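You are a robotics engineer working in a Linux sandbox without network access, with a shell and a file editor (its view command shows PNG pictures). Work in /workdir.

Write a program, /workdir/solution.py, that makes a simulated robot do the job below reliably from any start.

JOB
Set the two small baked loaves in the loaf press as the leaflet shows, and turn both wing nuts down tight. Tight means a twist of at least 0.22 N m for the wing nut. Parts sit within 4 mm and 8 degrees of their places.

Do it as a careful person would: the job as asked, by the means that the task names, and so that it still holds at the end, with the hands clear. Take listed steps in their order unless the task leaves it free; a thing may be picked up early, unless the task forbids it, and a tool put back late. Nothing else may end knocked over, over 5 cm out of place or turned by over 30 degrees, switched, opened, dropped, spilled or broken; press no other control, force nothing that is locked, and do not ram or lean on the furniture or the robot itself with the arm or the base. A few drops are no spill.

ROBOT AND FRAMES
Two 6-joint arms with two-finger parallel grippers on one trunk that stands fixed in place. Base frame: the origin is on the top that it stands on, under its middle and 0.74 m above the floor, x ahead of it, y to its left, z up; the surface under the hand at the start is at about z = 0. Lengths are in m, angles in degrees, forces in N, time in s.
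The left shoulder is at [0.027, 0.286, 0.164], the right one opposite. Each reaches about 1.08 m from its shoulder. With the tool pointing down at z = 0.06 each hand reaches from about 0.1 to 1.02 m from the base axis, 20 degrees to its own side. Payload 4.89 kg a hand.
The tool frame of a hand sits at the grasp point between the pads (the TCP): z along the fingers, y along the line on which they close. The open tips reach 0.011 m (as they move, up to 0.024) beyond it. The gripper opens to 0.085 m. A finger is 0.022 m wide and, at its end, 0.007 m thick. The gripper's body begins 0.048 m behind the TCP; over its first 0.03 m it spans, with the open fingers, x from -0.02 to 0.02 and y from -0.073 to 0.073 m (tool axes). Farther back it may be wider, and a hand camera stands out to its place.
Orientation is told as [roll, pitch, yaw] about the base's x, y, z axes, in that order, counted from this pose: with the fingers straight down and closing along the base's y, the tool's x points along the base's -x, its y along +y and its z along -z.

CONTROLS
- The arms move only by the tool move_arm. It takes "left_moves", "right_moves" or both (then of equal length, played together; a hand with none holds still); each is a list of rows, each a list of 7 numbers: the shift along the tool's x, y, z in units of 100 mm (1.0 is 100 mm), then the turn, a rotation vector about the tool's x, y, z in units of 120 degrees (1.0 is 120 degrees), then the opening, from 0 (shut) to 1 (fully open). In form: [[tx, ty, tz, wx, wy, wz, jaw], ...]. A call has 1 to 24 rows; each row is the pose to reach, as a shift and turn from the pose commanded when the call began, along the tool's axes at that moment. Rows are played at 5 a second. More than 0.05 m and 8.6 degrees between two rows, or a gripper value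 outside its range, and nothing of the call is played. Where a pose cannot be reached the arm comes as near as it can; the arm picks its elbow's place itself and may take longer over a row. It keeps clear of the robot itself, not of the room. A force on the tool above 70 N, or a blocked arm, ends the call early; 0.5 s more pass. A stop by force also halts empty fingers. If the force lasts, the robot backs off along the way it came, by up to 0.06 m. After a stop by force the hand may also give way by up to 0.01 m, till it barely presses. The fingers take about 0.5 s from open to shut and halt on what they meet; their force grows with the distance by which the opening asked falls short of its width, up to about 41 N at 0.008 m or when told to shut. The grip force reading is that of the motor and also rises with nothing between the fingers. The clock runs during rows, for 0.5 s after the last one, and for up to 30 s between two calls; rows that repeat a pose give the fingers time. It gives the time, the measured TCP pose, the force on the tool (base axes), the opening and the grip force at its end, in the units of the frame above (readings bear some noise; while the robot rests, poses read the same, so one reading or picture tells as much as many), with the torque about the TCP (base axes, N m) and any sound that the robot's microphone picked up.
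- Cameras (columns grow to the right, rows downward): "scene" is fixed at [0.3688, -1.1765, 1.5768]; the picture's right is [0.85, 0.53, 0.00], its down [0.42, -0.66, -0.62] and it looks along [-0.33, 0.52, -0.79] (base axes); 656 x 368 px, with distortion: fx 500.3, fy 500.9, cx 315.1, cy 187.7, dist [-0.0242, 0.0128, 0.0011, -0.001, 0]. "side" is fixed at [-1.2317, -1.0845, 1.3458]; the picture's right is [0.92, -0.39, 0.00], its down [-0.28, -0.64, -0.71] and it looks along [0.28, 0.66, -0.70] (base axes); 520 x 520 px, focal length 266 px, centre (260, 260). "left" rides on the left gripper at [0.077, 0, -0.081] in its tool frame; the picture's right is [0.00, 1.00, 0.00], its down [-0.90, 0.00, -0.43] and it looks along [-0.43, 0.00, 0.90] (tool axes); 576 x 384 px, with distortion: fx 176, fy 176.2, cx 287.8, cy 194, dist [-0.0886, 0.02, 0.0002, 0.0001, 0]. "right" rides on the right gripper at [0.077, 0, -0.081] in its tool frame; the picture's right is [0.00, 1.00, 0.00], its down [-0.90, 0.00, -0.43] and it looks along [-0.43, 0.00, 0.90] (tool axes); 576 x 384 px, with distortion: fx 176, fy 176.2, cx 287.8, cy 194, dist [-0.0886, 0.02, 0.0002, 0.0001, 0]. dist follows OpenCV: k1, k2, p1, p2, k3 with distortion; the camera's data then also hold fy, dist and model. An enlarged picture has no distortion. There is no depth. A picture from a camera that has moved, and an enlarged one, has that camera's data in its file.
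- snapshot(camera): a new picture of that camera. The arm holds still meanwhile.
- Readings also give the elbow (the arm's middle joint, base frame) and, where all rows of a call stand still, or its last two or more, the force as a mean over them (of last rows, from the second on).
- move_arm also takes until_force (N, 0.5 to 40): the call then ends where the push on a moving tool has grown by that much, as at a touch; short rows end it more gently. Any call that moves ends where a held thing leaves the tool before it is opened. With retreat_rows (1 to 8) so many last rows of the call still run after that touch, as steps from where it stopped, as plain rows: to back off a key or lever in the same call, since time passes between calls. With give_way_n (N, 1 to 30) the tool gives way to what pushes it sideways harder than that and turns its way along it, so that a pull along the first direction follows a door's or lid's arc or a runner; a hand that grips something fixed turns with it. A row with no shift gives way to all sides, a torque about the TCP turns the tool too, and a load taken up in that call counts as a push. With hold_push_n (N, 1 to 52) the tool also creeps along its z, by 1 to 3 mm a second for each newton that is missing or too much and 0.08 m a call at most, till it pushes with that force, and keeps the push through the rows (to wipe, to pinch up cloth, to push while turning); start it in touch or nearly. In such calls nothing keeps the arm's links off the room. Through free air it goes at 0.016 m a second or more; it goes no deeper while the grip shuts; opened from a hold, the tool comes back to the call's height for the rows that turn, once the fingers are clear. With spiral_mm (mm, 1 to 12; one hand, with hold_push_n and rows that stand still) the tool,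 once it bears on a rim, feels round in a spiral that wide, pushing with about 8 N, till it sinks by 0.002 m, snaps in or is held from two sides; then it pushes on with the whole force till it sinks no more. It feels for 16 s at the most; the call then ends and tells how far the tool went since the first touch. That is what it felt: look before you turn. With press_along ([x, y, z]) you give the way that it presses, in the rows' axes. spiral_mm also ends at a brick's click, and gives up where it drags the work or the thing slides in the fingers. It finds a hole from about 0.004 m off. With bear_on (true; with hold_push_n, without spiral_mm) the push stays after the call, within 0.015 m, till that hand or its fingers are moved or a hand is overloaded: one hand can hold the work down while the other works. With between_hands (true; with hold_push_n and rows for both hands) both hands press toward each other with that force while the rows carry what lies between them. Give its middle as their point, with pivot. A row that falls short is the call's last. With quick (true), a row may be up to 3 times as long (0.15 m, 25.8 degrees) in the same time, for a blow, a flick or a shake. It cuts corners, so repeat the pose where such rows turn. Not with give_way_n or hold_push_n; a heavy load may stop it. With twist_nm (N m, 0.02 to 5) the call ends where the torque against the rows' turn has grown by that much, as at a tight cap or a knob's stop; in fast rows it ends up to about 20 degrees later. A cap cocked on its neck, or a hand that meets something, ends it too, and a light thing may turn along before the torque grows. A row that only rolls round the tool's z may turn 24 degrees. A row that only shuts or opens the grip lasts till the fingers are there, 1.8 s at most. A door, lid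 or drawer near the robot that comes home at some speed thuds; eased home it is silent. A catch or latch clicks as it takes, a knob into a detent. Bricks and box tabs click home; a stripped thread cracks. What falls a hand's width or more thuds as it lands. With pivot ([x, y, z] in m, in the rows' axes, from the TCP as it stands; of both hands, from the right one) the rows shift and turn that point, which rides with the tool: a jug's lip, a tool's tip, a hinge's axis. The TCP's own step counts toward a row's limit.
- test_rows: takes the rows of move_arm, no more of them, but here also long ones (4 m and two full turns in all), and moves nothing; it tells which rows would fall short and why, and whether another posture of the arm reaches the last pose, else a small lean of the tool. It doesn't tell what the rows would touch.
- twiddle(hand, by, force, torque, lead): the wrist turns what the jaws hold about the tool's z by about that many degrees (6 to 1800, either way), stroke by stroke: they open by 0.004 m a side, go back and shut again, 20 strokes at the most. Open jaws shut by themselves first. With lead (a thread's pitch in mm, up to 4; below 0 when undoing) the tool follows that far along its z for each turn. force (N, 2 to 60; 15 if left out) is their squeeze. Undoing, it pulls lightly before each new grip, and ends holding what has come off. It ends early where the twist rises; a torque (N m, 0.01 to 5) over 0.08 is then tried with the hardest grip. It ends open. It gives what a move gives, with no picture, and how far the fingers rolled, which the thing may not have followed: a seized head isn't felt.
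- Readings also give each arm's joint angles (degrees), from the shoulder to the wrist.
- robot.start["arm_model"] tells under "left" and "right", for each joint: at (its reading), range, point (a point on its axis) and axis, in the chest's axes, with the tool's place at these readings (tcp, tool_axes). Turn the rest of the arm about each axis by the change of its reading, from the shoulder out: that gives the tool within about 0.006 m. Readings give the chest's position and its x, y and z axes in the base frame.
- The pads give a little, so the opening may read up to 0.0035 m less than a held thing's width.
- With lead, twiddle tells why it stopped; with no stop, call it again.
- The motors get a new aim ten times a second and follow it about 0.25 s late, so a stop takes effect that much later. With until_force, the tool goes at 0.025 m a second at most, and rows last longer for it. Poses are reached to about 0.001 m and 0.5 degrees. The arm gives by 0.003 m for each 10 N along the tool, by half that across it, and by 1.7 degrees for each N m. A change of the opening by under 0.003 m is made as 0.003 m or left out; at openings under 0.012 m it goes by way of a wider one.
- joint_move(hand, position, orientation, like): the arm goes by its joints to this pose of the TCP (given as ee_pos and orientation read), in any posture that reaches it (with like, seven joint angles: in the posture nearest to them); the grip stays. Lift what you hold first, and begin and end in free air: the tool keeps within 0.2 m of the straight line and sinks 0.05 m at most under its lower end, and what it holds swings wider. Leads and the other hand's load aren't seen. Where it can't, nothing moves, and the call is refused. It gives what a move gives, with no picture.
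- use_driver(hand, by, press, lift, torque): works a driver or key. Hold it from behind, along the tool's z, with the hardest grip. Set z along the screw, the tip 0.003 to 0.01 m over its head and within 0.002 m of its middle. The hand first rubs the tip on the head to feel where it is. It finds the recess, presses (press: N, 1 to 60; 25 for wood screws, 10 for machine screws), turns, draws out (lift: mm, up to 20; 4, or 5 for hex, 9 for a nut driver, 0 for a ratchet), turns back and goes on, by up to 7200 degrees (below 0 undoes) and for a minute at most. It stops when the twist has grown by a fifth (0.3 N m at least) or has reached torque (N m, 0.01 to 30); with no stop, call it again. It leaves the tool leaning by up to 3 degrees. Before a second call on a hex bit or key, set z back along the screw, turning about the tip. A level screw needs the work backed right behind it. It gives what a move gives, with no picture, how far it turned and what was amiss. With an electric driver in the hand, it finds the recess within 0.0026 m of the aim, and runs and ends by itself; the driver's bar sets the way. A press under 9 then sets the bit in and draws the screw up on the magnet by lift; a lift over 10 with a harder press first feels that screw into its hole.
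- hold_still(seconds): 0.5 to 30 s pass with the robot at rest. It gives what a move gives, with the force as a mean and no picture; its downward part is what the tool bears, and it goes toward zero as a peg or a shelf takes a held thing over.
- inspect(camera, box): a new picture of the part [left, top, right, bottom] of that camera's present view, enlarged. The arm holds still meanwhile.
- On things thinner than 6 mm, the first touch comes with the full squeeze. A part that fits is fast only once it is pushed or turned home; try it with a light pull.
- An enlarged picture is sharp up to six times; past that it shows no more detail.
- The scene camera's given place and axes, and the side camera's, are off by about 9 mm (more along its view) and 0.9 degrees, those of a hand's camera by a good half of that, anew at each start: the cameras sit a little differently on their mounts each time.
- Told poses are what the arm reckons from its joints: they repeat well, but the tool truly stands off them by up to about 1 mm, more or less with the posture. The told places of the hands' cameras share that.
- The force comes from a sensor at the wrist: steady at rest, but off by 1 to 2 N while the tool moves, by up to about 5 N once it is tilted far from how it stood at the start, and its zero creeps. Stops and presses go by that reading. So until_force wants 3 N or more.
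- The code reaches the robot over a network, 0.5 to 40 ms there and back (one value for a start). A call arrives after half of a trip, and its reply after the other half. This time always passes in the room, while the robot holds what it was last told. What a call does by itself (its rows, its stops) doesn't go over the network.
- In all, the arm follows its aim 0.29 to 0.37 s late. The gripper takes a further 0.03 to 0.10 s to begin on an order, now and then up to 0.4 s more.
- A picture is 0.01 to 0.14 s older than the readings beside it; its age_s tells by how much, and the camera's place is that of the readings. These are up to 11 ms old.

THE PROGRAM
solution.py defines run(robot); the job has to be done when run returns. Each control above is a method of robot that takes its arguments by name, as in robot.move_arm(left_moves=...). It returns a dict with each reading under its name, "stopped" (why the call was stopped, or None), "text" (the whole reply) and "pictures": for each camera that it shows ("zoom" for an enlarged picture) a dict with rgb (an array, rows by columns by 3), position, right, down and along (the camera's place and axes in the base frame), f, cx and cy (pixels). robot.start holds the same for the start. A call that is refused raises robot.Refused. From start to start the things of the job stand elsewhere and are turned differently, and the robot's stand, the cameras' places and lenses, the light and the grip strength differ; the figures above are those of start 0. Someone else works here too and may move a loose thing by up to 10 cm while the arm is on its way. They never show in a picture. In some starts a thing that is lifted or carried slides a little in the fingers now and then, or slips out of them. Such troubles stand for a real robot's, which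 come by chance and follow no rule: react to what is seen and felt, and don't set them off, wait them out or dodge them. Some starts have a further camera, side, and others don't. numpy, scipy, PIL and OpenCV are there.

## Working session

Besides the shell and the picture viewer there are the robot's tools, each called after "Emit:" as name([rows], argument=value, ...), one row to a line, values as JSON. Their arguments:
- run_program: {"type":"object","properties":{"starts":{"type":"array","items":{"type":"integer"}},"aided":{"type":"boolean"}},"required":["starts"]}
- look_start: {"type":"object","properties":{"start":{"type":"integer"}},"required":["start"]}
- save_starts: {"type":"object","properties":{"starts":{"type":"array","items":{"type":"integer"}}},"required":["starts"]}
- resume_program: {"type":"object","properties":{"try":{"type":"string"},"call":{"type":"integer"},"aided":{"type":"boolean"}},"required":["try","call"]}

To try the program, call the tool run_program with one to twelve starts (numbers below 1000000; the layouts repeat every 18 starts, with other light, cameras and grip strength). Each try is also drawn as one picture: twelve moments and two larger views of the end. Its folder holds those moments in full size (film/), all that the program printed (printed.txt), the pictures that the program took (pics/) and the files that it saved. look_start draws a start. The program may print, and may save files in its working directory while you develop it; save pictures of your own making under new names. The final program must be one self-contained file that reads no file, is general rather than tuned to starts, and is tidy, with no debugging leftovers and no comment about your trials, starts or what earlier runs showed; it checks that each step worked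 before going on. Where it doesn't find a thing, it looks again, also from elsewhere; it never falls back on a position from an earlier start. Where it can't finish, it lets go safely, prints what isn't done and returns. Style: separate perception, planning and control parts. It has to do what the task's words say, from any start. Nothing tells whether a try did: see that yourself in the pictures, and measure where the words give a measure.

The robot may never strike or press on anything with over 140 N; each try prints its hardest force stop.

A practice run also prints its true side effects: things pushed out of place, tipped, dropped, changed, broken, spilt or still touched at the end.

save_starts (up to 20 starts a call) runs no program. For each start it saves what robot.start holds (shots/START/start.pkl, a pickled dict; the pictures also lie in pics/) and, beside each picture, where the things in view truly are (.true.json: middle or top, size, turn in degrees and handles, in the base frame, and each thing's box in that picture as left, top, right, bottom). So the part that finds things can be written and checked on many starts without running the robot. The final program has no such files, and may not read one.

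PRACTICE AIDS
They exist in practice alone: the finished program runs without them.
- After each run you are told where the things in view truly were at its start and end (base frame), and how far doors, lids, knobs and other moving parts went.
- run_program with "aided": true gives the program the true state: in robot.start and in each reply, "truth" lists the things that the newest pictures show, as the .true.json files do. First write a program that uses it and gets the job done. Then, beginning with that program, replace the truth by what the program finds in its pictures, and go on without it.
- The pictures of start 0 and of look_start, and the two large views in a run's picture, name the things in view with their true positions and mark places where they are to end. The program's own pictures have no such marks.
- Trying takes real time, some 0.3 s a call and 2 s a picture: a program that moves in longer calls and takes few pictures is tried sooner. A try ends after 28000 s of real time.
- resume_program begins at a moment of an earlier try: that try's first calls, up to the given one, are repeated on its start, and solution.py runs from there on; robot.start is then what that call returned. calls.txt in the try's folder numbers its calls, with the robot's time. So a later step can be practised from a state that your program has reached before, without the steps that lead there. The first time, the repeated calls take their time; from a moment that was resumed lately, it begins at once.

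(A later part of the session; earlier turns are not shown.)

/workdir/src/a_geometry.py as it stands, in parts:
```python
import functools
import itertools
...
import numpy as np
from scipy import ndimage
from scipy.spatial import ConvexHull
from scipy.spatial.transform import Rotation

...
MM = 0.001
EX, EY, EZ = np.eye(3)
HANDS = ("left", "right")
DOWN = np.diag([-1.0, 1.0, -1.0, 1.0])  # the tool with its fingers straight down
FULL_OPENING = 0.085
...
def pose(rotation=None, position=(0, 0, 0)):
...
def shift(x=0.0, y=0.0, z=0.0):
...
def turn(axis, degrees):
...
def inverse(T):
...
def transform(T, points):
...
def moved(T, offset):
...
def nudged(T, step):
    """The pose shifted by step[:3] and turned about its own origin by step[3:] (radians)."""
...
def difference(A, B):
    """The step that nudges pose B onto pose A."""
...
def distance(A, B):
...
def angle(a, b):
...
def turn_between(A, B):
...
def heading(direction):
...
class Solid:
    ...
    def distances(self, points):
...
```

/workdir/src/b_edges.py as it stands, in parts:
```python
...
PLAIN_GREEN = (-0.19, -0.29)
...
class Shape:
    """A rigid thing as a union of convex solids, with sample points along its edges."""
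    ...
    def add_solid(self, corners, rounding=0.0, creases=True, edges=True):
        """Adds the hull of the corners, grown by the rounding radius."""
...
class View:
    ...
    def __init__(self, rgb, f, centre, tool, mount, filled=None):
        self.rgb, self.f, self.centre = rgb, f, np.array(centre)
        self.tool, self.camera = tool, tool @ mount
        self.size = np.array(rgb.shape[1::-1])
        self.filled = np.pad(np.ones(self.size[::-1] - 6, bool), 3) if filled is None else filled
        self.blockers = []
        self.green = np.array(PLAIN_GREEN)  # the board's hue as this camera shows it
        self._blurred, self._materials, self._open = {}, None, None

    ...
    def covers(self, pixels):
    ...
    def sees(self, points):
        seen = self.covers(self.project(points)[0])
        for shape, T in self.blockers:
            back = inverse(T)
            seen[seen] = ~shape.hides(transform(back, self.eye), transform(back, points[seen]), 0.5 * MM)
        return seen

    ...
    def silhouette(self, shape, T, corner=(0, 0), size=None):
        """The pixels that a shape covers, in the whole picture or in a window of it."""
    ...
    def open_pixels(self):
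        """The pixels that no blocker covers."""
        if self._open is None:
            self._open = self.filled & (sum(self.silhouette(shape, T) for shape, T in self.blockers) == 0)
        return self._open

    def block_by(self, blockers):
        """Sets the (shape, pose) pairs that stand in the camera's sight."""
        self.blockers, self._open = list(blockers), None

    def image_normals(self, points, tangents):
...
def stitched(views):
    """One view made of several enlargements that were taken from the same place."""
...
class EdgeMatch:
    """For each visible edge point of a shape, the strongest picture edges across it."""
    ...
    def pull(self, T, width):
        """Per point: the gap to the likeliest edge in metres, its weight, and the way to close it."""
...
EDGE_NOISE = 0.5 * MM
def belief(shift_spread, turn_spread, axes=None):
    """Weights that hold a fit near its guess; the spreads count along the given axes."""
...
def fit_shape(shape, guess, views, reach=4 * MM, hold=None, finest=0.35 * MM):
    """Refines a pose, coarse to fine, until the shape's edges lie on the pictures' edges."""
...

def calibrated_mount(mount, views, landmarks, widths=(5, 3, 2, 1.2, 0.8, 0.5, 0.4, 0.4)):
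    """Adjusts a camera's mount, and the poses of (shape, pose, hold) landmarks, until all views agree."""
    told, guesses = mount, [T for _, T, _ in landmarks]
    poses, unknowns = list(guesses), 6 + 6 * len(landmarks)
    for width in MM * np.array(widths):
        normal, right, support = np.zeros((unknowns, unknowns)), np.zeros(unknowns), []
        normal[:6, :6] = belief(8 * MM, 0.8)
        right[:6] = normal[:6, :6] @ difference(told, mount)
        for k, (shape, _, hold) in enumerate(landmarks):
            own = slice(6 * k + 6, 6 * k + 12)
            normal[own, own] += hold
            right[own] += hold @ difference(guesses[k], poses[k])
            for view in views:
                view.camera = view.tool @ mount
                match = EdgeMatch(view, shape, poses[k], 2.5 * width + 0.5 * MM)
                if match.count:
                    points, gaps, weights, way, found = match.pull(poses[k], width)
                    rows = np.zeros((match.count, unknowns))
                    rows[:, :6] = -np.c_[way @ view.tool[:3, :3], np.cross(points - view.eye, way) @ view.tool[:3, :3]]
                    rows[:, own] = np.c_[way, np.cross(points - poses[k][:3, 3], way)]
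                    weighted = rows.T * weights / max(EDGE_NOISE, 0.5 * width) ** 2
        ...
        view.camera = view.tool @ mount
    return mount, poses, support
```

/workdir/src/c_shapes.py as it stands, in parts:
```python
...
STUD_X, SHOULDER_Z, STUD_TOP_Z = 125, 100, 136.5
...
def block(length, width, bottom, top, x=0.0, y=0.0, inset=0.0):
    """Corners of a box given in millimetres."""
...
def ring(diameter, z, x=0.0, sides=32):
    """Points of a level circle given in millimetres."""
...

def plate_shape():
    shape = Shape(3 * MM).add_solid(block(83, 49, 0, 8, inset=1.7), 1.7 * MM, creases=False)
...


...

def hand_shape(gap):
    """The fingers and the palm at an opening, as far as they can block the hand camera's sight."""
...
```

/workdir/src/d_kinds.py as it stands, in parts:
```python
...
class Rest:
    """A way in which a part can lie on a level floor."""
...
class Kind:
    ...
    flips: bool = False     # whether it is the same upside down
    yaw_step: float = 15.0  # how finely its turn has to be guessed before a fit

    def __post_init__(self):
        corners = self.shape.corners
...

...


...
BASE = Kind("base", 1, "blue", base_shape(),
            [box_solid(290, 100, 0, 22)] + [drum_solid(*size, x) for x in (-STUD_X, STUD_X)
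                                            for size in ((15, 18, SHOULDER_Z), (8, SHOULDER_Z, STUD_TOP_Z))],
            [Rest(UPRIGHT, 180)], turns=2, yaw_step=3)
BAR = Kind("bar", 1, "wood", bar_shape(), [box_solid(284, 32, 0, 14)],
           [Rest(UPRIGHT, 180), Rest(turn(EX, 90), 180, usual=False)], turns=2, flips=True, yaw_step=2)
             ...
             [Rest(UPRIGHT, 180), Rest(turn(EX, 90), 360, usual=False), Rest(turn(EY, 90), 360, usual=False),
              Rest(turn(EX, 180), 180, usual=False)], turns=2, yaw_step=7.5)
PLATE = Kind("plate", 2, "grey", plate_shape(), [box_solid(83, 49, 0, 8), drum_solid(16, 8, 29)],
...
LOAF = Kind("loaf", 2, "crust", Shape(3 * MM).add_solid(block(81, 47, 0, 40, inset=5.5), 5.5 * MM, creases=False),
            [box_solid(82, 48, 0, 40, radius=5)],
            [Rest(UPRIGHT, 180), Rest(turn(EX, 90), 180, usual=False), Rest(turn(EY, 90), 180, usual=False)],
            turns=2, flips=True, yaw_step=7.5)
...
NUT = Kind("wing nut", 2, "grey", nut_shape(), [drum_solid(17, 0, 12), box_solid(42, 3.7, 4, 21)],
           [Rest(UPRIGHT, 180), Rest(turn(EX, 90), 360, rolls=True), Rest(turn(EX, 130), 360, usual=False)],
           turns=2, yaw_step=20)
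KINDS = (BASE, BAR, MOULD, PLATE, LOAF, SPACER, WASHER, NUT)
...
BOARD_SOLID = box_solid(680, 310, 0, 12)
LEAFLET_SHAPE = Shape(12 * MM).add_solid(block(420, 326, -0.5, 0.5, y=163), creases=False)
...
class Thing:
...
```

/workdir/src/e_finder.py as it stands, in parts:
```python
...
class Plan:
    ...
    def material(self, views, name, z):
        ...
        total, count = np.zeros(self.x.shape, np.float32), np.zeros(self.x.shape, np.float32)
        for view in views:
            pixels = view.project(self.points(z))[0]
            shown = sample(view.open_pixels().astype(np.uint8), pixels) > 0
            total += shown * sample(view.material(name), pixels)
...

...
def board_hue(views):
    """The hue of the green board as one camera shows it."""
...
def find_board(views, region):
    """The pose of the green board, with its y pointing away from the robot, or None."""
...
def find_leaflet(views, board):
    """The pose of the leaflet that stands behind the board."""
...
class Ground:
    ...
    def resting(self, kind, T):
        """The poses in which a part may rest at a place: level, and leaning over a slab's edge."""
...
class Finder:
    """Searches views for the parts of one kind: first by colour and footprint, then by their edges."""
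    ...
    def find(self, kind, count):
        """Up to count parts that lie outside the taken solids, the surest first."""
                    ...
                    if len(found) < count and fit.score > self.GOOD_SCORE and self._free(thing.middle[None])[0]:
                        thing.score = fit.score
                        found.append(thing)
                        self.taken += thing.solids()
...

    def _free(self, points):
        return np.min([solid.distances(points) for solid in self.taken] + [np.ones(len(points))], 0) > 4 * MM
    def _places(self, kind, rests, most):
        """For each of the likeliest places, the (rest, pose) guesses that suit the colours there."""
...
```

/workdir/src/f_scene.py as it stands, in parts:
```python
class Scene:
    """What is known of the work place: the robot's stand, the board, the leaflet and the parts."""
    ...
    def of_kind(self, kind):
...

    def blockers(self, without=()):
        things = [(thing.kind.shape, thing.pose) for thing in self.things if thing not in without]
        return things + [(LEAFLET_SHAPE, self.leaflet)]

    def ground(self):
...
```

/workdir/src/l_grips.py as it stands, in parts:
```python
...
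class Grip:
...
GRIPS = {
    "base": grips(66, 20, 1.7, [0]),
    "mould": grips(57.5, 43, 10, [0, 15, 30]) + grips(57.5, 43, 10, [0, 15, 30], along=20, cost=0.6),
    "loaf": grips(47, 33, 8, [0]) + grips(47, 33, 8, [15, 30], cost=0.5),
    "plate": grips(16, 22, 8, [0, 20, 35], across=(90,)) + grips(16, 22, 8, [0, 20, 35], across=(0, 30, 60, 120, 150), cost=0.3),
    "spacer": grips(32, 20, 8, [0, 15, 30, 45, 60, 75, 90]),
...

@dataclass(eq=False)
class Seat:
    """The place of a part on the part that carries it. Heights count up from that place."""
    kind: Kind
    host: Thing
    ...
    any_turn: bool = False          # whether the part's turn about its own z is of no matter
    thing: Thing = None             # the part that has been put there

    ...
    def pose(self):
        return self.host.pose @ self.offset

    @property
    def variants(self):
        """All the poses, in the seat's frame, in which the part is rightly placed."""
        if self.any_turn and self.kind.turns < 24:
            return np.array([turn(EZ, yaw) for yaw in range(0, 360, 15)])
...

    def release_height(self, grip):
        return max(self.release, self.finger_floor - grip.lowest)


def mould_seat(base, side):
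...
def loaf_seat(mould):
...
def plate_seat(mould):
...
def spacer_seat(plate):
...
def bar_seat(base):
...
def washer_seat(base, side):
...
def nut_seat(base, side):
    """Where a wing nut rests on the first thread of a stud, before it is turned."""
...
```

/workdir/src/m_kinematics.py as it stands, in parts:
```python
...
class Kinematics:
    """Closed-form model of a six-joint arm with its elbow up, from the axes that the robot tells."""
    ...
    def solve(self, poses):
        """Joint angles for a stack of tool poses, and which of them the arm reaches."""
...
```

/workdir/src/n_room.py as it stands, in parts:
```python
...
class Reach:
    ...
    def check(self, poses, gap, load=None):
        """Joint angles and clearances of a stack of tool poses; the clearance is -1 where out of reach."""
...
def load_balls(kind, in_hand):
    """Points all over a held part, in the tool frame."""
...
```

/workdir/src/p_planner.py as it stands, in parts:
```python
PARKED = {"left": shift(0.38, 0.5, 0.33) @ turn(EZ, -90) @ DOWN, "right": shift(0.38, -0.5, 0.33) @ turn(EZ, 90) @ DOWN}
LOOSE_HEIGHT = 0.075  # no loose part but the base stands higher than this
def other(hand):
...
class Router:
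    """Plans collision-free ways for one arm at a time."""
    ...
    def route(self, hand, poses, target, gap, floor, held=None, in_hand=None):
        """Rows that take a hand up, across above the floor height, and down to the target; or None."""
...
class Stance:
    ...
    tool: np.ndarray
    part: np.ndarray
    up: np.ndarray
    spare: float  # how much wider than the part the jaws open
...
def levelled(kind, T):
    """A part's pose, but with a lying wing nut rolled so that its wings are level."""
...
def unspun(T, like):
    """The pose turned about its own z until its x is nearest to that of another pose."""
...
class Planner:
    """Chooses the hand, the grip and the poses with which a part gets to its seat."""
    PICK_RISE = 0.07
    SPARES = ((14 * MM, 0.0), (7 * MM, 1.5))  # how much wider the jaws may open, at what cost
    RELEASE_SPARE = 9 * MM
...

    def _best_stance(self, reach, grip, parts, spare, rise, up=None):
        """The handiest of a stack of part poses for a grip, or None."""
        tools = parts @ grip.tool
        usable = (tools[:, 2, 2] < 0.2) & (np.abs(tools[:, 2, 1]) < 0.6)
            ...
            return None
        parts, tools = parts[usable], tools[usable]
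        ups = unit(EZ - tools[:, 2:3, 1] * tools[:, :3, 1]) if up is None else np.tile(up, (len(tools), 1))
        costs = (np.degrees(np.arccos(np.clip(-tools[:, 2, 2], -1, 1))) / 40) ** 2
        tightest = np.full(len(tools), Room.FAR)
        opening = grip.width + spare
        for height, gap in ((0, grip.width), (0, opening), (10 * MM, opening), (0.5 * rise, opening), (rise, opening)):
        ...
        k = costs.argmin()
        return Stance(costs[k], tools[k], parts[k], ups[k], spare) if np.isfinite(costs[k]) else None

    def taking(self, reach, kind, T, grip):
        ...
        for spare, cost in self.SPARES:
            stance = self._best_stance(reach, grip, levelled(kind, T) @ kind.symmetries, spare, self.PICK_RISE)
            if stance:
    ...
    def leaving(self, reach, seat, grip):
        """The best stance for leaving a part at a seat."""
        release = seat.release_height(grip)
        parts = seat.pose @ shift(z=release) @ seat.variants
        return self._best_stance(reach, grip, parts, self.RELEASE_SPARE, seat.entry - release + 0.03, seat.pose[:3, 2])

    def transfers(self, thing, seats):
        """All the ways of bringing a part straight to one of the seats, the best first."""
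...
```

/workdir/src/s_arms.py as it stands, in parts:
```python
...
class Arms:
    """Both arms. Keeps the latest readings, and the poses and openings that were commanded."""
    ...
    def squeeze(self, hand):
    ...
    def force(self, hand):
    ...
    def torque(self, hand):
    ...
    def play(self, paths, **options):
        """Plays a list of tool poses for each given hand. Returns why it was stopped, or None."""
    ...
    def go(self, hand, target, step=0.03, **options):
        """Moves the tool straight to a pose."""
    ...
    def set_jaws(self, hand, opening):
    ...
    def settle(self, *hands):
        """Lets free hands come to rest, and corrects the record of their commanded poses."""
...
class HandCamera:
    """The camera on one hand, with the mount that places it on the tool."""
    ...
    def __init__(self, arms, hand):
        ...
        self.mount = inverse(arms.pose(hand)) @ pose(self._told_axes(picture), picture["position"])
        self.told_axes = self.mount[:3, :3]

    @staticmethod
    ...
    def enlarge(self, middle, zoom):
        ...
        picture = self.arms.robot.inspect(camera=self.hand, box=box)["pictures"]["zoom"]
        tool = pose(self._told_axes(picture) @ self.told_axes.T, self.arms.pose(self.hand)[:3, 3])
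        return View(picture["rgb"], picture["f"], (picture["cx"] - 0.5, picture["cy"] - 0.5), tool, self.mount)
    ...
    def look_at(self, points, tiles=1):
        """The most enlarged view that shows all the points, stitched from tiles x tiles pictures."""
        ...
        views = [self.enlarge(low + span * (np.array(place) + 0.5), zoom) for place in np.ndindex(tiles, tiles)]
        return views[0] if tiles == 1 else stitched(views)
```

```bash
cd /workdir && python3 - <<'EOF'
def sub(p,*pairs):
    s=open(p).read()
    for a,b in pairs:
        assert a in s,(p,a)
        s=s.replace(a,b)
    open(p,'w').write(s)
sub('src/b_edges.py',
("        self.blockers = []\n","        self.screens = []   # (shape, pose) of what stands in front of all else: the hand, the leaflet\n        self.blockers = []  # (shape, pose) of other things that may hide a part\n"),
("        for shape, T in self.blockers:\n            back","        for shape, T in self.screens + self.blockers:\n            back"),
('''        """The pixels that no blocker covers."""
        if self._open is None:
            self._open = self.filled & (sum(self.silhouette(shape, T) for shape, T in self.blockers) == 0)
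        return self._open

    def block_by(self, blockers):
        """Sets the (shape, pose) pairs that stand in the camera's sight."""
        self.blockers, self._open = list(blockers), None
''','''        """The pixels that no screen covers."""
        if self._open is None:
            self._open = self.filled & (sum(self.silhouette(shape, T) for shape, T in self.screens) == 0)
        return self._open

    def add_screen(self, shape, T):
        self.screens, self._open = self.screens + [(shape, T)], None

    def remount(self, mount):
        self.camera, self._open = self.tool @ mount, None
'''),
("                view.camera = view.tool @ mount\n","                view.remount(mount)\n"),
("    for view in views:\n        view.camera = view.tool @ mount\n    return mount, poses, support","    return mount, poses, support"),
)
s=open('src/b_edges.py').read(); a=s.index('def calibrated_mount')
s=s[:a]+'''def calibrated_mount(told, mount, views, shape, guess, hold):
    """Adjusts a camera's mount and a landmark's pose until all views agree. Also tells how well the worst one does."""
    T = guess
    for width in MM * np.array([8, 6, 5, 3, 2, 1.2, 0.8, 0.5, 0.4, 0.4]):
        normal, support = block_diag(belief(8 * MM, 0.8), hold), []
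        right = normal @ np.r_[difference(told, mount), difference(guess, T)]
        for view in views:
            view.remount(mount)
            match = EdgeMatch(view, shape, T, 2.5 * width + 0.5 * MM)
            if match.count:
                points, gaps, weights, way, found = match.pull(T, width)
                tool_axes = view.tool[:3, :3]
                rows = np.c_[-way @ tool_axes, -np.cross(points - view.eye, way) @ tool_axes, way, np.cross(points - T[:3, 3], way)]
                weighted = rows.T * weights / max(EDGE_NOISE, 0.5 * width) ** 2
                normal += weighted @ rows
                right += weighted @ gaps
                support.append(found.mean())
        step = np.linalg.solve(normal, right)
        mount, T = nudged(mount, step[:6]), nudged(T, step[6:])
    return mount, min(support, default=0.0)
'''
open('src/b_edges.py','w').write(s)
sub('src/a_geometry.py',("from scipy import ndimage\n","from scipy import ndimage\nfrom scipy.linalg import block_diag\n"))
sub('src/c_shapes.py',('''def plate_shape():''','''def mould_walls():
    shape = Shape(1)
    for side in (-1, 1):
        shape.add_solid(block(88, 2, 0, 54, y=side * 27.7), edges=False).add_solid(block(2, 54, 0, 54, x=side * 44.6), edges=False)
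    return shape


def plate_shape():'''))
sub('src/d_kinds.py',
("    yaw_step: float = 15.0  # how finely its turn has to be guessed before a fit\n","    yaw_step: float = 15.0  # how finely its turn has to be guessed before a fit\n    walls: Shape = None     # what hides other things, if it is hollow\n"),
("Rest(turn(EX, 180), 180, usual=False)], turns=2, yaw_step=7.5)","Rest(turn(EX, 180), 180, usual=False)], turns=2, yaw_step=7.5, walls=mould_walls())"))
sub('src/f_scene.py',('''    def blockers(self, without=()):
        things = [(thing.kind.shape, thing.pose) for thing in self.things if thing not in without]
        return things + [(LEAFLET_SHAPE, self.leaflet)]
''','''    def fitted(self, thing, views, guess, reach, hold):
        """A fit of a part's pose that leaves out the edges which other parts hide."""
        for view in views:
            view.blockers = [(near.kind.walls or near.kind.shape, near.pose) for near in self.things
                             if near is not thing and distance(near.pose, guess) < near.kind.radius + thing.kind.radius + 0.1]
        return fit_shape(thing.kind.shape, guess, views, reach, hold)
'''))
sub('src/e_finder.py',("                        thing.score = fit.score\n",""),
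('''    def _free(self, points):''','''    def rough_pose(self, kind):
        """Where the colours alone put an upright part, or None."""
        places = self._places(kind, kind.rests[:1], 1)
        return self.ground.resting(kind, places[0][0][1])[0][0] if places else None

    def _free(self, points):'''))
sub('src/s_arms.py',
("        self.told_axes = self.mount[:3, :3]\n","        self.told_mount, self.green = self.mount, np.array(PLAIN_GREEN)\n"),
("self.told_axes.T","self.told_mount[:3, :3].T"),
("        return views[0] if tiles == 1 else stitched(views)\n","""        view = views[0] if tiles == 1 else stitched(views)
        view.green = self.green
        view.add_screen(hand_shape(round(self.arms.gap(self.hand), 3)), view.tool)
        return view
"""))
sub('src/c_shapes.py',("def hand_shape(gap):","@functools.lru_cache(128)\ndef hand_shape(gap):"))
sub('src/l_grips.py',
("    thing: Thing = None ","    ways: np.ndarray = None         # its allowed poses there, if not the upright ones\n    thing: Thing = None "),
("        return self.host.pose @ self.offset\n","        return self.offset if self.host is None else self.host.pose @ self.offset\n"),
("        if self.any_turn and self.kind.turns < 24:","        if self.ways is not None:\n            return self.ways\n        if self.any_turn and self.kind.turns < 24:"),
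('''    def release_height(self, grip):
        return max(self.release, self.finger_floor - grip.lowest)
''','''    def release_height(self, grip):
        return max(self.release, self.finger_floor - grip.lowest)
'''))
sub('src/p_planner.py',
("    part: np.ndarray\n","    variant: np.ndarray\n"),
("def _best_stance(self, reach, grip, parts, spare, rise, up=None):\n        \"\"\"The handiest of a stack of part poses for a grip, or None.\"\"\"\n        tools = parts @ grip.tool","def _best_stance(self, reach, grip, frame, variants, spare, rise, up=None):\n        \"\"\"The handiest way to hold a part whose pose is any of the variants within a frame, or None.\"\"\"\n        tools = frame @ variants @ grip.tool"),
("parts, tools = parts[usable], tools[usable]","variants, tools = variants[usable], tools[usable]"),
("tools[k], parts[k]","tools[k], variants[k]"),
("levelled(kind, T) @ kind.symmetries, spare","levelled(kind, T), kind.symmetries, spare"),
('''        parts = seat.pose @ shift(z=release) @ seat.variants
        return self._best_stance(reach, grip, parts, self.RELEASE_SPARE, seat.entry - release + 0.03, seat.pose[:3, 2])
''','''        return self._best_stance(reach, grip, seat.pose @ shift(z=release), seat.variants, self.RELEASE_SPARE,
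                                 seat.entry - release + self.PLACE_RISE, seat.pose[:3, 2])
'''),
("    PICK_RISE = 0.07\n","    PICK_RISE, PLACE_RISE = 0.07, 0.025\n"),
("        costs = (np.degrees(np.arccos(np.clip(-tools[:, 2, 2], -1, 1))) / 40) ** 2\n","""        costs = (np.degrees(np.arccos(np.clip(-tools[:, 2, 2], -1, 1))) / 40) ** 2
        costs += np.abs(tools[:, 1, 3] - reach.kinematics.points[0, 1]) ** 2
"""))
s=open('src/p_planner.py').read()
s+='''
    def spots(self, thing, rest, yaws, room):
        """Seats on the board with room round them for a part, the nearest to its present place first."""
        kind, half = thing.kind, BOARD_SOLID.half
        grid = np.array([(x, y, 2 * half[2]) for x in np.arange(-half[0], half[0], 0.01) for y in np.arange(-half[1], half[1], 0.01)])
        solids, found = self.scene.solids([thing], board=False), []
        for yaw in yaws:
            lying = kind.lying(rest, yaw)
            points = load_balls(kind, lying)[:, :3]
            lying, points = moved(lying, -EZ * points[:, 2].min()), points[points[:, 2] < points[:, 2].min() + 0.03][::3]
            cells = grid[(np.abs(grid[:, :2]) + np.abs(points[:, :2]).max(0) < half[:2] + 0.1 * kind.radius).all(1)]
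            outlines = transform(self.scene.board, cells[:, None] + points * [1, 1, 0] + 0.005 * EZ)
            gaps = np.min([solid.distances(outlines.reshape(-1, 3)) for solid in solids], 0).reshape(outlines.shape[:2]).min(1)
            turned = min(turn_between(self.scene.board @ lying @ symmetry, thing.pose) for symmetry in kind.symmetries)
            costs = np.linalg.norm(transform(self.scene.board, cells) - thing.middle, axis=1) / 0.1 + turned / 60
            costs += 4 * np.clip(1 - gaps / room, 0, 1) ** 2
            found += [(costs[k], cells[k], lying) for k in np.argsort(costs)[:40:10] if gaps[k] > 6 * MM]
        return [Seat(kind, None, self.scene.board @ shift(*cell), entry=0.0, release=0.5 * MM, any_turn=kind.turns > 2 or kind is NUT,
                     ways=lying @ kind.symmetries) for _, cell, lying in sorted(found, key=lambda entry: entry[0])]

    def base_is_steady(self, base):
        """Whether the base lies level, with its studs over what carries it."""
        studs = transform(base.pose, [(side * STUD_X * MM, 0, 0) for side in (-1, 1)] + [(0, side * 0.03, 0) for side in (-1, 1)])
        return bool(np.abs(self.scene.ground().heights(studs) - studs[:, 2]).max() < 2.5 * MM)

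    def steadying(self, base):
        """A transfer of the base to a level place close by, or None."""
        for seat in self.spots(base, BASE.rests[0], np.arange(0, 180, 7.5), 0.035)[:30]:
            found = self.transfers(base, [seat])
            if found and found[0].cost < 3:
                return found[0]
        return None

    def staging(self, thing, seats):
        """A transfer of a part to a free spot from which it can be brought to one of the seats, or None."""
        best = (np.inf, None)
        for rest in thing.kind.rests:
            if rest.usual and not rest.raised:
                for spot in self.spots(thing, rest, np.arange(0, max(rest.period, 1), 45), 0.09)[:8]:
                    stand_in = Thing(thing.kind, spot.pose @ spot.variants[0])
                    first = self.transfers(thing, [spot])
                    second = first and self.transfers(stand_in, seats)
                    if second and first[0].cost + second[0].cost < best[0]:
                        best = (first[0].cost + second[0].cost, first[0])
        return best[1]

    def screwing(self, axis):
        """The hand, and the frame of the stud turned to where a free half turn of the tool begins; or None."""
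        yaws, best = np.arange(0, -540, -15), (MM, None)
        for hand in HANDS:
            tools = np.array([axis @ turn(EZ, yaw) @ SCREWING_GRIP.tool for yaw in yaws])
            angles, clearance = self.router.reach(hand, self.scene.of_kind(NUT)).check(tools, SCREWING_GRIP.width + 12 * MM)
            for k in range(24):
                rolls = angles[k:k + 13, 5]
                if np.ptp(rolls) < 185:
                    ease = clearance[k:k + 13].min() - 1e-5 * np.abs(rolls).max() - 0.002 * distance(axis, PARKED[hand])
                    best = max(best, (ease, (hand, axis @ turn(EZ, yaws[k]))), key=lambda entry: entry[0])
        return best[1]
'''
open('src/p_planner.py','w').write(s)
sub('src/l_grips.py',('''

@dataclass(eq=False)
class Seat:''','''SCREWING_GRIP = GRIPS["wing nut"][0]


@dataclass(eq=False)
class Seat:'''))
EOF
cat > src/t_mover.py <<'EOF'


class Setback(Exception):
    """Something has not worked out, and may be tried again."""


class Mover:
    """Takes one hand at a time along planned routes, with the other one out of the way."""

    def __init__(self, arms, router):
        self.arms, self.router = arms, router
        self.floor = 0.28  # the height under which unknown things may stand

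    def travel(self, hand, target, held=None, in_hand=None, floor=None):
        """Goes to a pose and comes to rest there."""
        gap = self.arms.gap(hand) if held else max(self.arms.gap(hand), self.arms.opening[hand])
        path = self.router.route(hand, self.arms.aim, target, gap, self.floor if floor is None else floor, held, in_hand)
        if path is None:
            raise Setback(f"the {hand} hand finds no free way")
        stopped = self.arms.play({hand: path})
        self.arms.settle(hand)
        if stopped:
            raise Setback(f"the {hand} hand was stopped on its way")
        if distance(self.arms.pose(hand), target) > 4 * MM or turn_between(self.arms.pose(hand), target) > 3:
            self.arms.aim[hand] = self.arms.pose(hand)
            raise Setback(f"the {hand} hand fell short of its aim")

    def park(self, hand):
        if distance(self.arms.aim[hand], PARKED[hand]) > 0.01:
            self.travel(hand, PARKED[hand])

    def slide(self, hand, offset):
        """Moves the tool straight by an offset; returns why it was stopped, or None."""
        return self.arms.go(hand, moved(self.arms.aim[hand], offset))

    def feel(self, hand, target, force, step):
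        """Moves slowly towards a pose; tells whether it met something on the way."""
        return bool(self.arms.go(hand, target, step, until_force=force))
EOF
cat > src/u_surveyor.py <<'EOF'


def vantage(camera, point, yaw, lean, length):
    """The tool pose that sets a hand's camera at a distance from a point."""
    axes = turn(EZ, yaw) @ turn(EY, lean) @ DOWN
    return moved(axes, point - transform(axes, camera.mount[:3, 3] + length * EZ))


class Surveyor:
    """Moves the hand cameras about to calibrate them and to find things."""
    OVERLOOKS = {"left": ((0.46, 0.23), (0.26, 0.29)), "right": ((0.46, -0.18), (0.26, -0.25))}
    HALVES = {"left": (-0.04, 0.54), "right": (-0.5, 0.1)}
    SIDES = {"left": 1, "right": -1}
    CALIBRATION_SIGHTS = ((90, 10), (20, 30), (-20, -25), (-90, 25))  # yaw and lean
    GOOD_CALIBRATION = 0.5
    BASE_HEIGHT = 0.16

    def __init__(self, mover, cameras, scene):
        self.mover, self.cameras, self.scene = mover, cameras, scene

    def look(self, hand, points, tiles=1):
        view = self.cameras[hand].look_at(points, tiles)
        if self.scene.leaflet is not None:
            view.add_screen(LEAFLET_SHAPE, self.scene.leaflet)
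        return view

    def overlook(self, height=0.4):
        """For each hand, views of its half of the table."""
        views = {}
        for hand, spots in self.OVERLOOKS.items():
            corners = np.array([(x, y, 0.02) for x in Scene.REGION[:2] for y in self.HALVES[hand]])
            views[hand] = []
            for x, y in spots:
                self.mover.travel(hand, shift(x, y, height) @ turn(EZ, -90 * self.SIDES[hand]) @ DOWN)
                views[hand].append(self.look(hand, corners, tiles=2))
        return views

    def survey(self, height):
        """Finds the board, calibrates both cameras on the bar, and then finds all the parts."""
        by_hand = self.overlook(height)
        views = by_hand["left"] + by_hand["right"]
        for hand in HANDS:
            self.cameras[hand].green = board_hue(by_hand[hand])
            for view in by_hand[hand]:
                view.green = self.cameras[hand].green
        self._find_furniture(views)
        bar = self._finder(views, Scene.REGION).rough_pose(BAR)
        if bar is None:
            raise Setback("the bar is not in sight")
        self.mover.floor = self.BASE_HEIGHT
        for hand in reversed(HANDS):
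            self._calibrate(hand, bar, by_hand[hand])
        self._find_furniture(views)
        for view in views:
            view.add_screen(LEAFLET_SHAPE, self.scene.leaflet)
        finder = self._finder(views, Scene.REGION)
        self.scene.things = [thing for kind in KINDS for thing in finder.find(kind, kind.count)]
        if not self.scene.of_kind(BASE):
            raise Setback("the base is not in sight")
        self.mover.floor = LOOSE_HEIGHT

    def _find_furniture(self, views):
        board = find_board(views, Scene.REGION)
        if board is None:
            raise Setback("the board is not in sight")
        self.scene.board, self.scene.leaflet = board, find_leaflet(views, board)

    def _finder(self, views, region):
        for view in views:
            view.blockers = []
        return Finder(views, self.scene.ground(), region, self.scene.solids(board=False))

    def _calibrate(self, hand, bar, overlooks):
        camera, middle = self.cameras[hand], transform(bar, BAR.middle)
        around = transform(bar, block(310, 90, 0, 14))
        self.mover.park(other(hand))
        views = []
        for yaw, lean in self.CALIBRATION_SIGHTS:
            self._stand_over(hand, middle, self.SIDES[hand] * yaw, lean, 0.26)
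            views.append(self.look(hand, around))
        hold, best = belief([0.01, 0.01, 0.1 * MM], [0.05, 0.05, 3]), (None, 0.0)
        for offset in [0 * EX] + [7 * MM * sign * axis for axis in (EX, EY, EZ) for sign in (-1, 1)]:
            found = calibrated_mount(camera.told_mount, moved(camera.told_mount, offset), views + overlooks, BAR.shape, bar, hold)
            best = max(best, found, key=lambda entry: entry[1])
        if best[1] < self.GOOD_CALIBRATION:
            raise Setback(f"the {hand} camera's views do not agree")
        camera.mount = best[0]
        for view in overlooks:
            view.remount(camera.mount)

    def _stand_over(self, hand, point, yaw, lean, length):
        """Brings a camera as near to a wanted vantage as the room allows."""
        reach = self.mover.router.reach(hand, floor=self.mover.floor)
        for swerve, share, extra in itertools.product((0, 30, -30, 180), (1, 0.6, 0), (0, 0.02, 0.04, 0.07)):
            T = vantage(self.cameras[hand], point, yaw + swerve, share * lean, length + extra)
            if reach.check(T[None], self.mover.arms.opening[hand])[1][0] > 8 * MM:
                return self.mover.travel(hand, T)
        raise Setback("there is no room to look from")

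    def search(self, kind, place):
        """Looks for a missing part: round a place, if one is given, and then over the whole table."""
        found = []
        if place is not None:
            hand = HANDS[bool(place[1] < self.scene.board[1, 3])]
            reach = 0.12 + kind.radius
            region = (place[0] - reach, place[0] + reach, place[1] - reach, place[1] + reach)
            corners = np.array([(x, y, 0.02) for x in region[:2] for y in region[2:]])
            middle = np.array([np.clip(place[0], 0.27, 0.45), np.clip(place[1], -0.3, 0.33), 0.02])
            self.mover.park(other(hand))
            views = []
            for yaw, lean in ((-90 * self.SIDES[hand], 10), (0, -12)):
                self._stand_over(hand, middle, yaw, lean, 0.33)
                views.append(self.look(hand, corners, tiles=2))
            found = self._finder(views, region).find(kind, 1)
        if not found:
            for hand in HANDS:
                self.mover.park(hand)
            found = self._finder(sum(self.overlook(0.37).values(), []), Scene.REGION).find(kind, 1)
        if not found:
            raise Setback(f"a {kind.name} is not to be found")
        self.scene.things += found
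EOF
cat > src/v_handler.py <<'EOF'


def around(kind, T, border):
    """Corners of a box that holds a part and a border round it."""
    low, high = kind.shape.corners.min(0) - border, kind.shape.corners.max(0) + border
    return transform(T, np.array(list(itertools.product(*zip(low, high)))))


class Handler:
    """Takes parts up and sets them into their seats, one at a time."""
    SEEN_SCORE = 0.33
    LOAF_OPENING = 39.5 * MM  # holds a loaf with less force than dents it

    def __init__(self, mover, surveyor, planner):
        self.mover, self.surveyor, self.planner = mover, surveyor, planner
        self.arms, self.scene = mover.arms, planner.scene
        self.hand = self.held = self.in_hand = self.width = None
        self.last_seen = {}

    def lose(self, thing, why):
        """Takes a part out of the scene, so that it will be searched for."""
        self.scene.things.remove(thing)
        self.last_seen[thing.kind.name] = thing.middle
        raise Setback(f"a {thing.kind.name} {why}")

    def refit(self, hand, thing, earlier=()):
        """Takes a close look at a resting part and corrects its pose."""
        view = self.surveyor.look(hand, around(thing.kind, thing.pose, 10 * MM))
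        hold = belief([3 * MM, 3 * MM, 0.3 * MM], [1.5, 1.5, 5])
        fit = self.scene.fitted(thing, [view], thing.pose, 4 * MM, hold)
        if fit.score < self.SEEN_SCORE:
            self.lose(thing, "is not where it was")
        thing.pose = self.scene.fitted(thing, [view, *earlier], fit.pose, 1.5 * MM, hold).pose if earlier else fit.pose
        return view

    def pick(self, transfer):
        hand, thing, grip, stance = transfer.hand, transfer.thing, transfer.grip, transfer.pick
        self.hand = hand

        def tool():
            return levelled(thing.kind, thing.pose) @ stance.variant @ grip.tool

        self.mover.park(other(hand))
        self.arms.opening[hand] = min(grip.width + stance.spare, FULL_OPENING)
        self.mover.travel(hand, moved(stance.tool, Planner.PICK_RISE * stance.up))
        above = self.refit(hand, thing)
        if distance(tool(), stance.tool) > 5 * MM or turn_between(tool(), stance.tool) > 8:
            raise Setback(f"a {thing.kind.name} lies otherwise than was planned for")
        self.arms.go(hand, moved(tool(), (Planner.PICK_RISE - 0.01) * stance.up))
        if self.mover.feel(hand, moved(tool(), 1.5 * MM * stance.up), 6, 5 * MM):
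            raise Setback(f"the fingers met something on the way to a {thing.kind.name}")
        self.arms.settle(hand)
        self.refit(hand, thing, [above])
        self.arms.go(hand, tool())
        self.arms.set_jaws(hand, self.LOAF_OPENING if thing.kind is LOAF else 0.0)
        self.held, self.width = thing, grip.width
        self.in_hand = inverse(tool()) @ thing.pose
        self._check_hold()
        self.arms.go(hand, moved(self.arms.aim[hand], 0.02 * EZ), 0.01)
        self._check_hold()

    def _check_hold(self):
        """Makes sure that the jaws are still on the part, and moves its record along with the hand."""
        thing, gap = self.held, self.arms.gap(self.hand)
        thing.pose = self.arms.pose(self.hand) @ self.in_hand
        gone = "left the tool" in (self.arms.reading["stopped"] or "")
        if gone or (thing.kind is not LOAF and abs(gap - self.width + MM) > 4.5 * MM):
            self.held = None
            self.lose(thing, "is not between the fingers")

    def _measure_hold(self, view):
        """Corrects the held part's pose in the hand, also if it has slid."""
        thing, tool = self.held, view.tool
        guess = tool @ self.in_hand
        fit = self.scene.fitted(thing, [view], guess, 2.5 * MM, belief([1.5 * MM, 0.4 * MM, 0.5 * MM], [1.5, 2, 1.5], tool))
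        loose = belief([5 * MM, 0.4 * MM, 5 * MM], [2, 8, 2], tool)
        for x, z in ((0, 0), (0, 5), (0, 10), (5, 2), (-5, 2)):
            slid = self.scene.fitted(thing, [view], moved(guess, tool[:3, :3] @ [x * MM, 0, z * MM]), 5 * MM, loose)
            if slid.score > fit.score + 0.06:
                fit = slid
        thing.pose = fit.pose
        if fit.score < self.SEEN_SCORE:
            self.held = None
            self.lose(thing, "is not seen between the fingers")
        self.in_hand = inverse(tool) @ fit.pose

    def _measure_host(self, seat, view):
        if seat.host is not None:
            hold = belief([1.5 * MM, 1.5 * MM, 0.15 * MM], [0.1, 0.1, 0.5])
            fit = self.scene.fitted(seat.host, [view], seat.host.pose, 3 * MM, hold)
            if fit.score > self.SEEN_SCORE:
                seat.host.pose = fit.pose

    def _grip(self, seat, planned):
        """The grip as it truly is."""
        held = unspun(self.in_hand, inverse(planned.tool)) if seat.any_turn else self.in_hand
        return Grip(inverse(held), self.width)

    def _carry(self, target, floor=None):
        try:
            self.mover.travel(self.hand, target, self.held, self.in_hand, floor)
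        finally:
            self._check_hold()

    def place(self, seat, planned, stance):
        """Brings the held part over a seat, lowers it in and lets it go."""
        hand, thing, up = self.hand, self.held, stance.up
        grip = planned

        def tool(height, aside=(0, 0)):
            return seat.pose @ shift(*aside, height) @ stance.variant @ grip.tool

        self._carry(tool(seat.entry + Planner.PLACE_RISE), 0.0 if thing.kind is BASE else None)
        for height in (seat.entry + Planner.PLACE_RISE, seat.entry + 6 * MM):
            if height < seat.entry + Planner.PLACE_RISE:
                self.arms.go(hand, tool(height), 0.01)
                self.arms.settle(hand)
                self._check_hold()
            target = around(thing.kind, seat.pose @ stance.variant, 12 * MM)
            view = self.surveyor.look(hand, np.vstack([target, around(thing.kind, thing.pose, 8 * MM)]))
            self._measure_hold(view)
            self._measure_host(seat, view)
            grip = self._grip(seat, planned)
        release = seat.release_height(grip)
        self._insert(seat, tool, release, grip, stance)
        self._check_hold()
        self.arms.set_jaws(hand, self.width + Planner.RELEASE_SPARE)
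        self.held = None
        thing.pose = moved(thing.pose, up * min(0.0, (seat.pose @ stance.variant - thing.pose)[:3, 3] @ up))
        self.arms.go(hand, moved(self.arms.aim[hand], (seat.entry - release + Planner.PLACE_RISE + 0.02) * up), 0.015)
        self.arms.settle(hand)

    def _insert(self, seat, tool, release, grip, stance):
        """Lowers the held part to its height of release, feeling round for the way in where it is blocked."""
        hand = self.hand

        def height():
            return (self.arms.pose(hand) - tool(0))[:3, 3] @ stance.up

        goal = release - 1.5 * MM * seat.firm
        self.arms.go(hand, tool(seat.entry + 4 * MM))
        for aside in [(0, 0)] + [way[:2] for size in (2.4, 4.5) for way in ring(size, 0, sides=6)]:
            if any(aside):
                self.arms.go(hand, tool(height() + 2.5 * MM, aside))
            self.mover.feel(hand, tool(goal, aside), 4, 2 * MM)
            self._check_hold()
            if height() < release + 2 * MM:
                return
        raise Setback(f"a {seat.kind.name} does not go into its place")

    def check_seat(self, hand, seat, thing):
        """Looks whether a part sits in its seat."""
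        view = self.surveyor.look(hand, around(thing.kind, thing.pose, 15 * MM))
        hold = belief([2 * MM, 2 * MM, 1 * MM], [2, 2, 5])
        fit = self.scene.fitted(thing, [view], thing.pose, 3 * MM, hold)
        thing.pose = fit.pose
        if fit.score < self.SEEN_SCORE:
            self.lose(thing, "is not seen in its place")
        offset = transform(inverse(seat.pose), thing.middle) - thing.kind.middle
        tilt = angle(thing.pose[:3, 2], seat.pose[:3, 2])
        if np.linalg.norm(offset) > 4 * MM or min(tilt, 180 - tilt) > 8:
            raise Setback(f"a {thing.kind.name} does not sit right")
        if tilt > 90:
            thing.pose = thing.pose @ thing.kind.symmetries[-1]
        thing.placed, seat.thing = True, thing

    def put_down(self):
        """Sets the held part on a free spot of the board."""
        thing = self.held
        reach, grip = self.mover.router.reach(self.hand, [thing]), Grip(inverse(self.in_hand), self.width)
        for rest in thing.kind.rests:
            for spot in self.planner.spots(thing, rest, np.arange(0, max(rest.period, 1), 30), 0.06)[:12] if rest.usual else ():
                stance = self.planner.leaving(reach, spot, grip)
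                if stance:
                    return self.place(spot, grip, stance)
        raise Setback(f"there is no room to put a {thing.kind.name} down")

    def withdraw(self):
        """Frees the working hand after a setback."""
        if self.hand is None:
            return
        if self.held is None and self.arms.opening[self.hand] < self.arms.gap(self.hand) + MM:
            self.arms.set_jaws(self.hand, self.arms.gap(self.hand) + 0.012)
        self.mover.slide(self.hand, 0.045 * EZ)
        self.arms.settle(self.hand)
        if self.held is not None:
            self._check_hold()
            self.put_down()
EOF
cat > src/w_screwing.py <<'EOF'


class Screwing:
    """Turns a wing nut down its stud in half turns, and then tight."""
    PITCH = 1.25 * MM
    OPENING = 54 * MM
    SEATED, TIGHT = 0.12, 0.33  # N m
    MOST_STROKES = 20

    def __init__(self, handler, seat):
        self.handler, self.mover, self.arms, self.seat, self.nut = handler, handler.mover, handler.arms, seat, seat.thing
        plan = handler.planner.screwing(seat.pose)
        if plan is None:
            raise Setback("no hand has room to turn a wing nut")
        self.hand, start = plan
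        self.start = inverse(seat.pose) @ start
        self.height = 0.0

    def tool(self, turned):
        return self.seat.pose @ self.start @ shift(z=self.height) @ turn(EZ, -turned) @ SCREWING_GRIP.tool

    def wings(self):
        """How far from the beginning of a stroke the wings stand."""
        return -heading((inverse(self.seat.pose @ self.start) @ self.nut.pose)[:3, 0]) % 180

    def twist(self):
        return self.arms.torque(self.hand) @ self.seat.pose[:3, 2]

    def stroke(self, first, last, step, **options):
        path = []
        for turned in np.linspace(first, last, int(np.ceil(abs(last - first) / step)) + 1)[1:]:
            path.append(self.tool(turned))
        return self.arms.play({self.hand: path}, **options)

    def run(self):
        hand, arms, up = self.hand, self.arms, self.seat.pose[:3, 2]
        self.handler.hand = hand
        self.mover.park(other(hand))
        arms.opening[hand] = self.OPENING
        self.mover.travel(hand, moved(self.tool(self.wings()), 0.035 * up))
        view = self.handler.refit(hand, self.nut)
        self.handler._measure_host(self.seat, view)
        turned = self.wings()
        self.stroke(turned, turned, 1)
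EOF
cat > src/x_job.py <<'EOF'


# ======================================================================================
# The job
# ======================================================================================

class Unfinished(Exception):
    """A step of the job cannot be done."""


class Job:
    ATTEMPTS = 8

    def __init__(self, robot):
        start = robot.start
        chest = pose(np.array(start["chest axes"]).T, start["chest position"])
        kinematics = {hand: Kinematics(start["arm_model"][hand], chest) for hand in HANDS}
        self.arms = Arms(robot)
        self.scene = Scene([arm.points[0] for arm in kinematics.values()])
        self.planner = Planner(Router(kinematics, self.scene))
        self.mover = Mover(self.arms, self.planner.router)
        self.surveyor = Surveyor(self.mover, {hand: HandCamera(self.arms, hand) for hand in HANDS}, self.scene)
        self.handler = Handler(self.mover, self.surveyor, self.planner)
        self.doubts = collections.Counter()

    def persist(self, name, step, done):
        """Repeats a step until it is done, freeing the hand after each setback."""
        setbacks = 0
        while not done():
            try:
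                if setbacks:
                    self.handler.withdraw()
                step()
            except Setback as setback:
                setbacks += 1
                note("setback", name, setback)
                if setbacks == self.ATTEMPTS:
                    raise Unfinished(f"{name}: {setback}") from setback

    def loose(self, kind, count):
        """The parts of a kind that are not yet placed, searched for if fewer than count are known."""
        while len([thing for thing in self.scene.of_kind(kind) if not thing.placed]) < count:
            self.surveyor.search(kind, self.handler.last_seen.pop(kind.name, None))
        return [thing for thing in self.scene.of_kind(kind) if not thing.placed]

    def carry_out(self, transfer):
        self.doubts[transfer.thing, transfer.hand, id(transfer.grip)] += 1
        self.handler.pick(transfer)
        self.handler.place(transfer.seat, transfer.grip, transfer.place)

    def steady_base(self):
        base = self.loose(BASE, 1)[0]
        transfer = None if self.planner.base_is_steady(base) else self.planner.steadying(base)
        if transfer:
            self.carry_out(transfer)
            self.handler.refit(transfer.hand, base)
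        base.placed = True

    def fill_one(self, seats):
        empty = [seat for seat in seats if seat.thing is None]
        things = self.loose(empty[0].kind, len(empty))

        def cost(transfer):
            doubts = self.doubts[transfer.thing, transfer.hand, id(transfer.grip)]
            return transfer.cost + 0.5 * doubts + 0.2 * (transfer.hand != self.handler.hand)

        transfer = min((transfer for thing in things for transfer in self.planner.transfers(thing, empty)), key=cost, default=None)
        if transfer:
            self.carry_out(transfer)
            self.handler.check_seat(transfer.hand, transfer.seat, transfer.thing)
            return
        transfer = next(filter(None, (self.planner.staging(thing, empty) for thing in things)), None)
        if transfer is None:
            raise Setback(f"no hand can take a {things[0].kind.name} where it lies")
        self.carry_out(transfer)

    def fill(self, name, seats):
        """Puts a part into each of the seats, and returns the parts."""
        self.persist(name, lambda: self.fill_one(seats), lambda: all(seat.thing for seat in seats))
        return [seat.thing for seat in seats]

    def assemble(self):
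        heights = itertools.cycle((0.4, 0.36, 0.43))
        self.persist("finding the parts", lambda: self.surveyor.survey(next(heights)), lambda: self.scene.of_kind(BASE))
        self.persist("the base", self.steady_base, lambda: any(base.placed for base in self.scene.of_kind(BASE)))
        base, sides = self.scene.of_kind(BASE)[0], (-1, 1)
        moulds = self.fill("the moulds", [mould_seat(base, side) for side in sides])
        self.fill("the loaves", [loaf_seat(mould) for mould in moulds])
        plates = self.fill("the plates", [plate_seat(mould) for mould in moulds])
        self.fill("the spacers", [spacer_seat(plate) for plate in plates])
        self.fill("the bar", [bar_seat(base)])
        self.fill("the washers", [washer_seat(base, side) for side in sides])
        self.nut_seats = [nut_seat(base, side) for side in sides]
        self.fill("the wing nuts", self.nut_seats)
EOF
sed -i 's/^import functools/import collections\nimport functools/' src/a_geometry.py
cat > dev/trace.py <<'EOF'
import time,sys,pickle,traceback
_R=[None]; _LOG=open('notes.txt','w')
def note(*a,loud=False):
    t=_R[0].last.get('t',0) if _R[0] else 0
    line=f"{t:5.0f} #{_R[0].n} "+' '.join(str(x) for x in a); _LOG.write(line+'\n'); _LOG.flush()
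    if loud or a[0]=='setback': print(line)
np.set_printoptions(precision=1,suppress=True,linewidth=200)
NAMES={'base':'base','bar':'bar','mould':'mould','plate':'plate','loaf':'baked loaf','spacer':'spacer','washer':'washer','wing nut':'nut'}
def true_err(kind,T):
    tr=[t for t in _R[0].truth if NAMES[kind.name] in t['name'] and 'leaflet' not in t['name']]
    if not tr: return '-'
    m=transform(T,kind.middle); c=min(tr,key=lambda t:np.linalg.norm(m-t['centre']))
    tilt=angle(T[:3,2],EZ); tilt=min(tilt,180-tilt) if kind.flips else tilt
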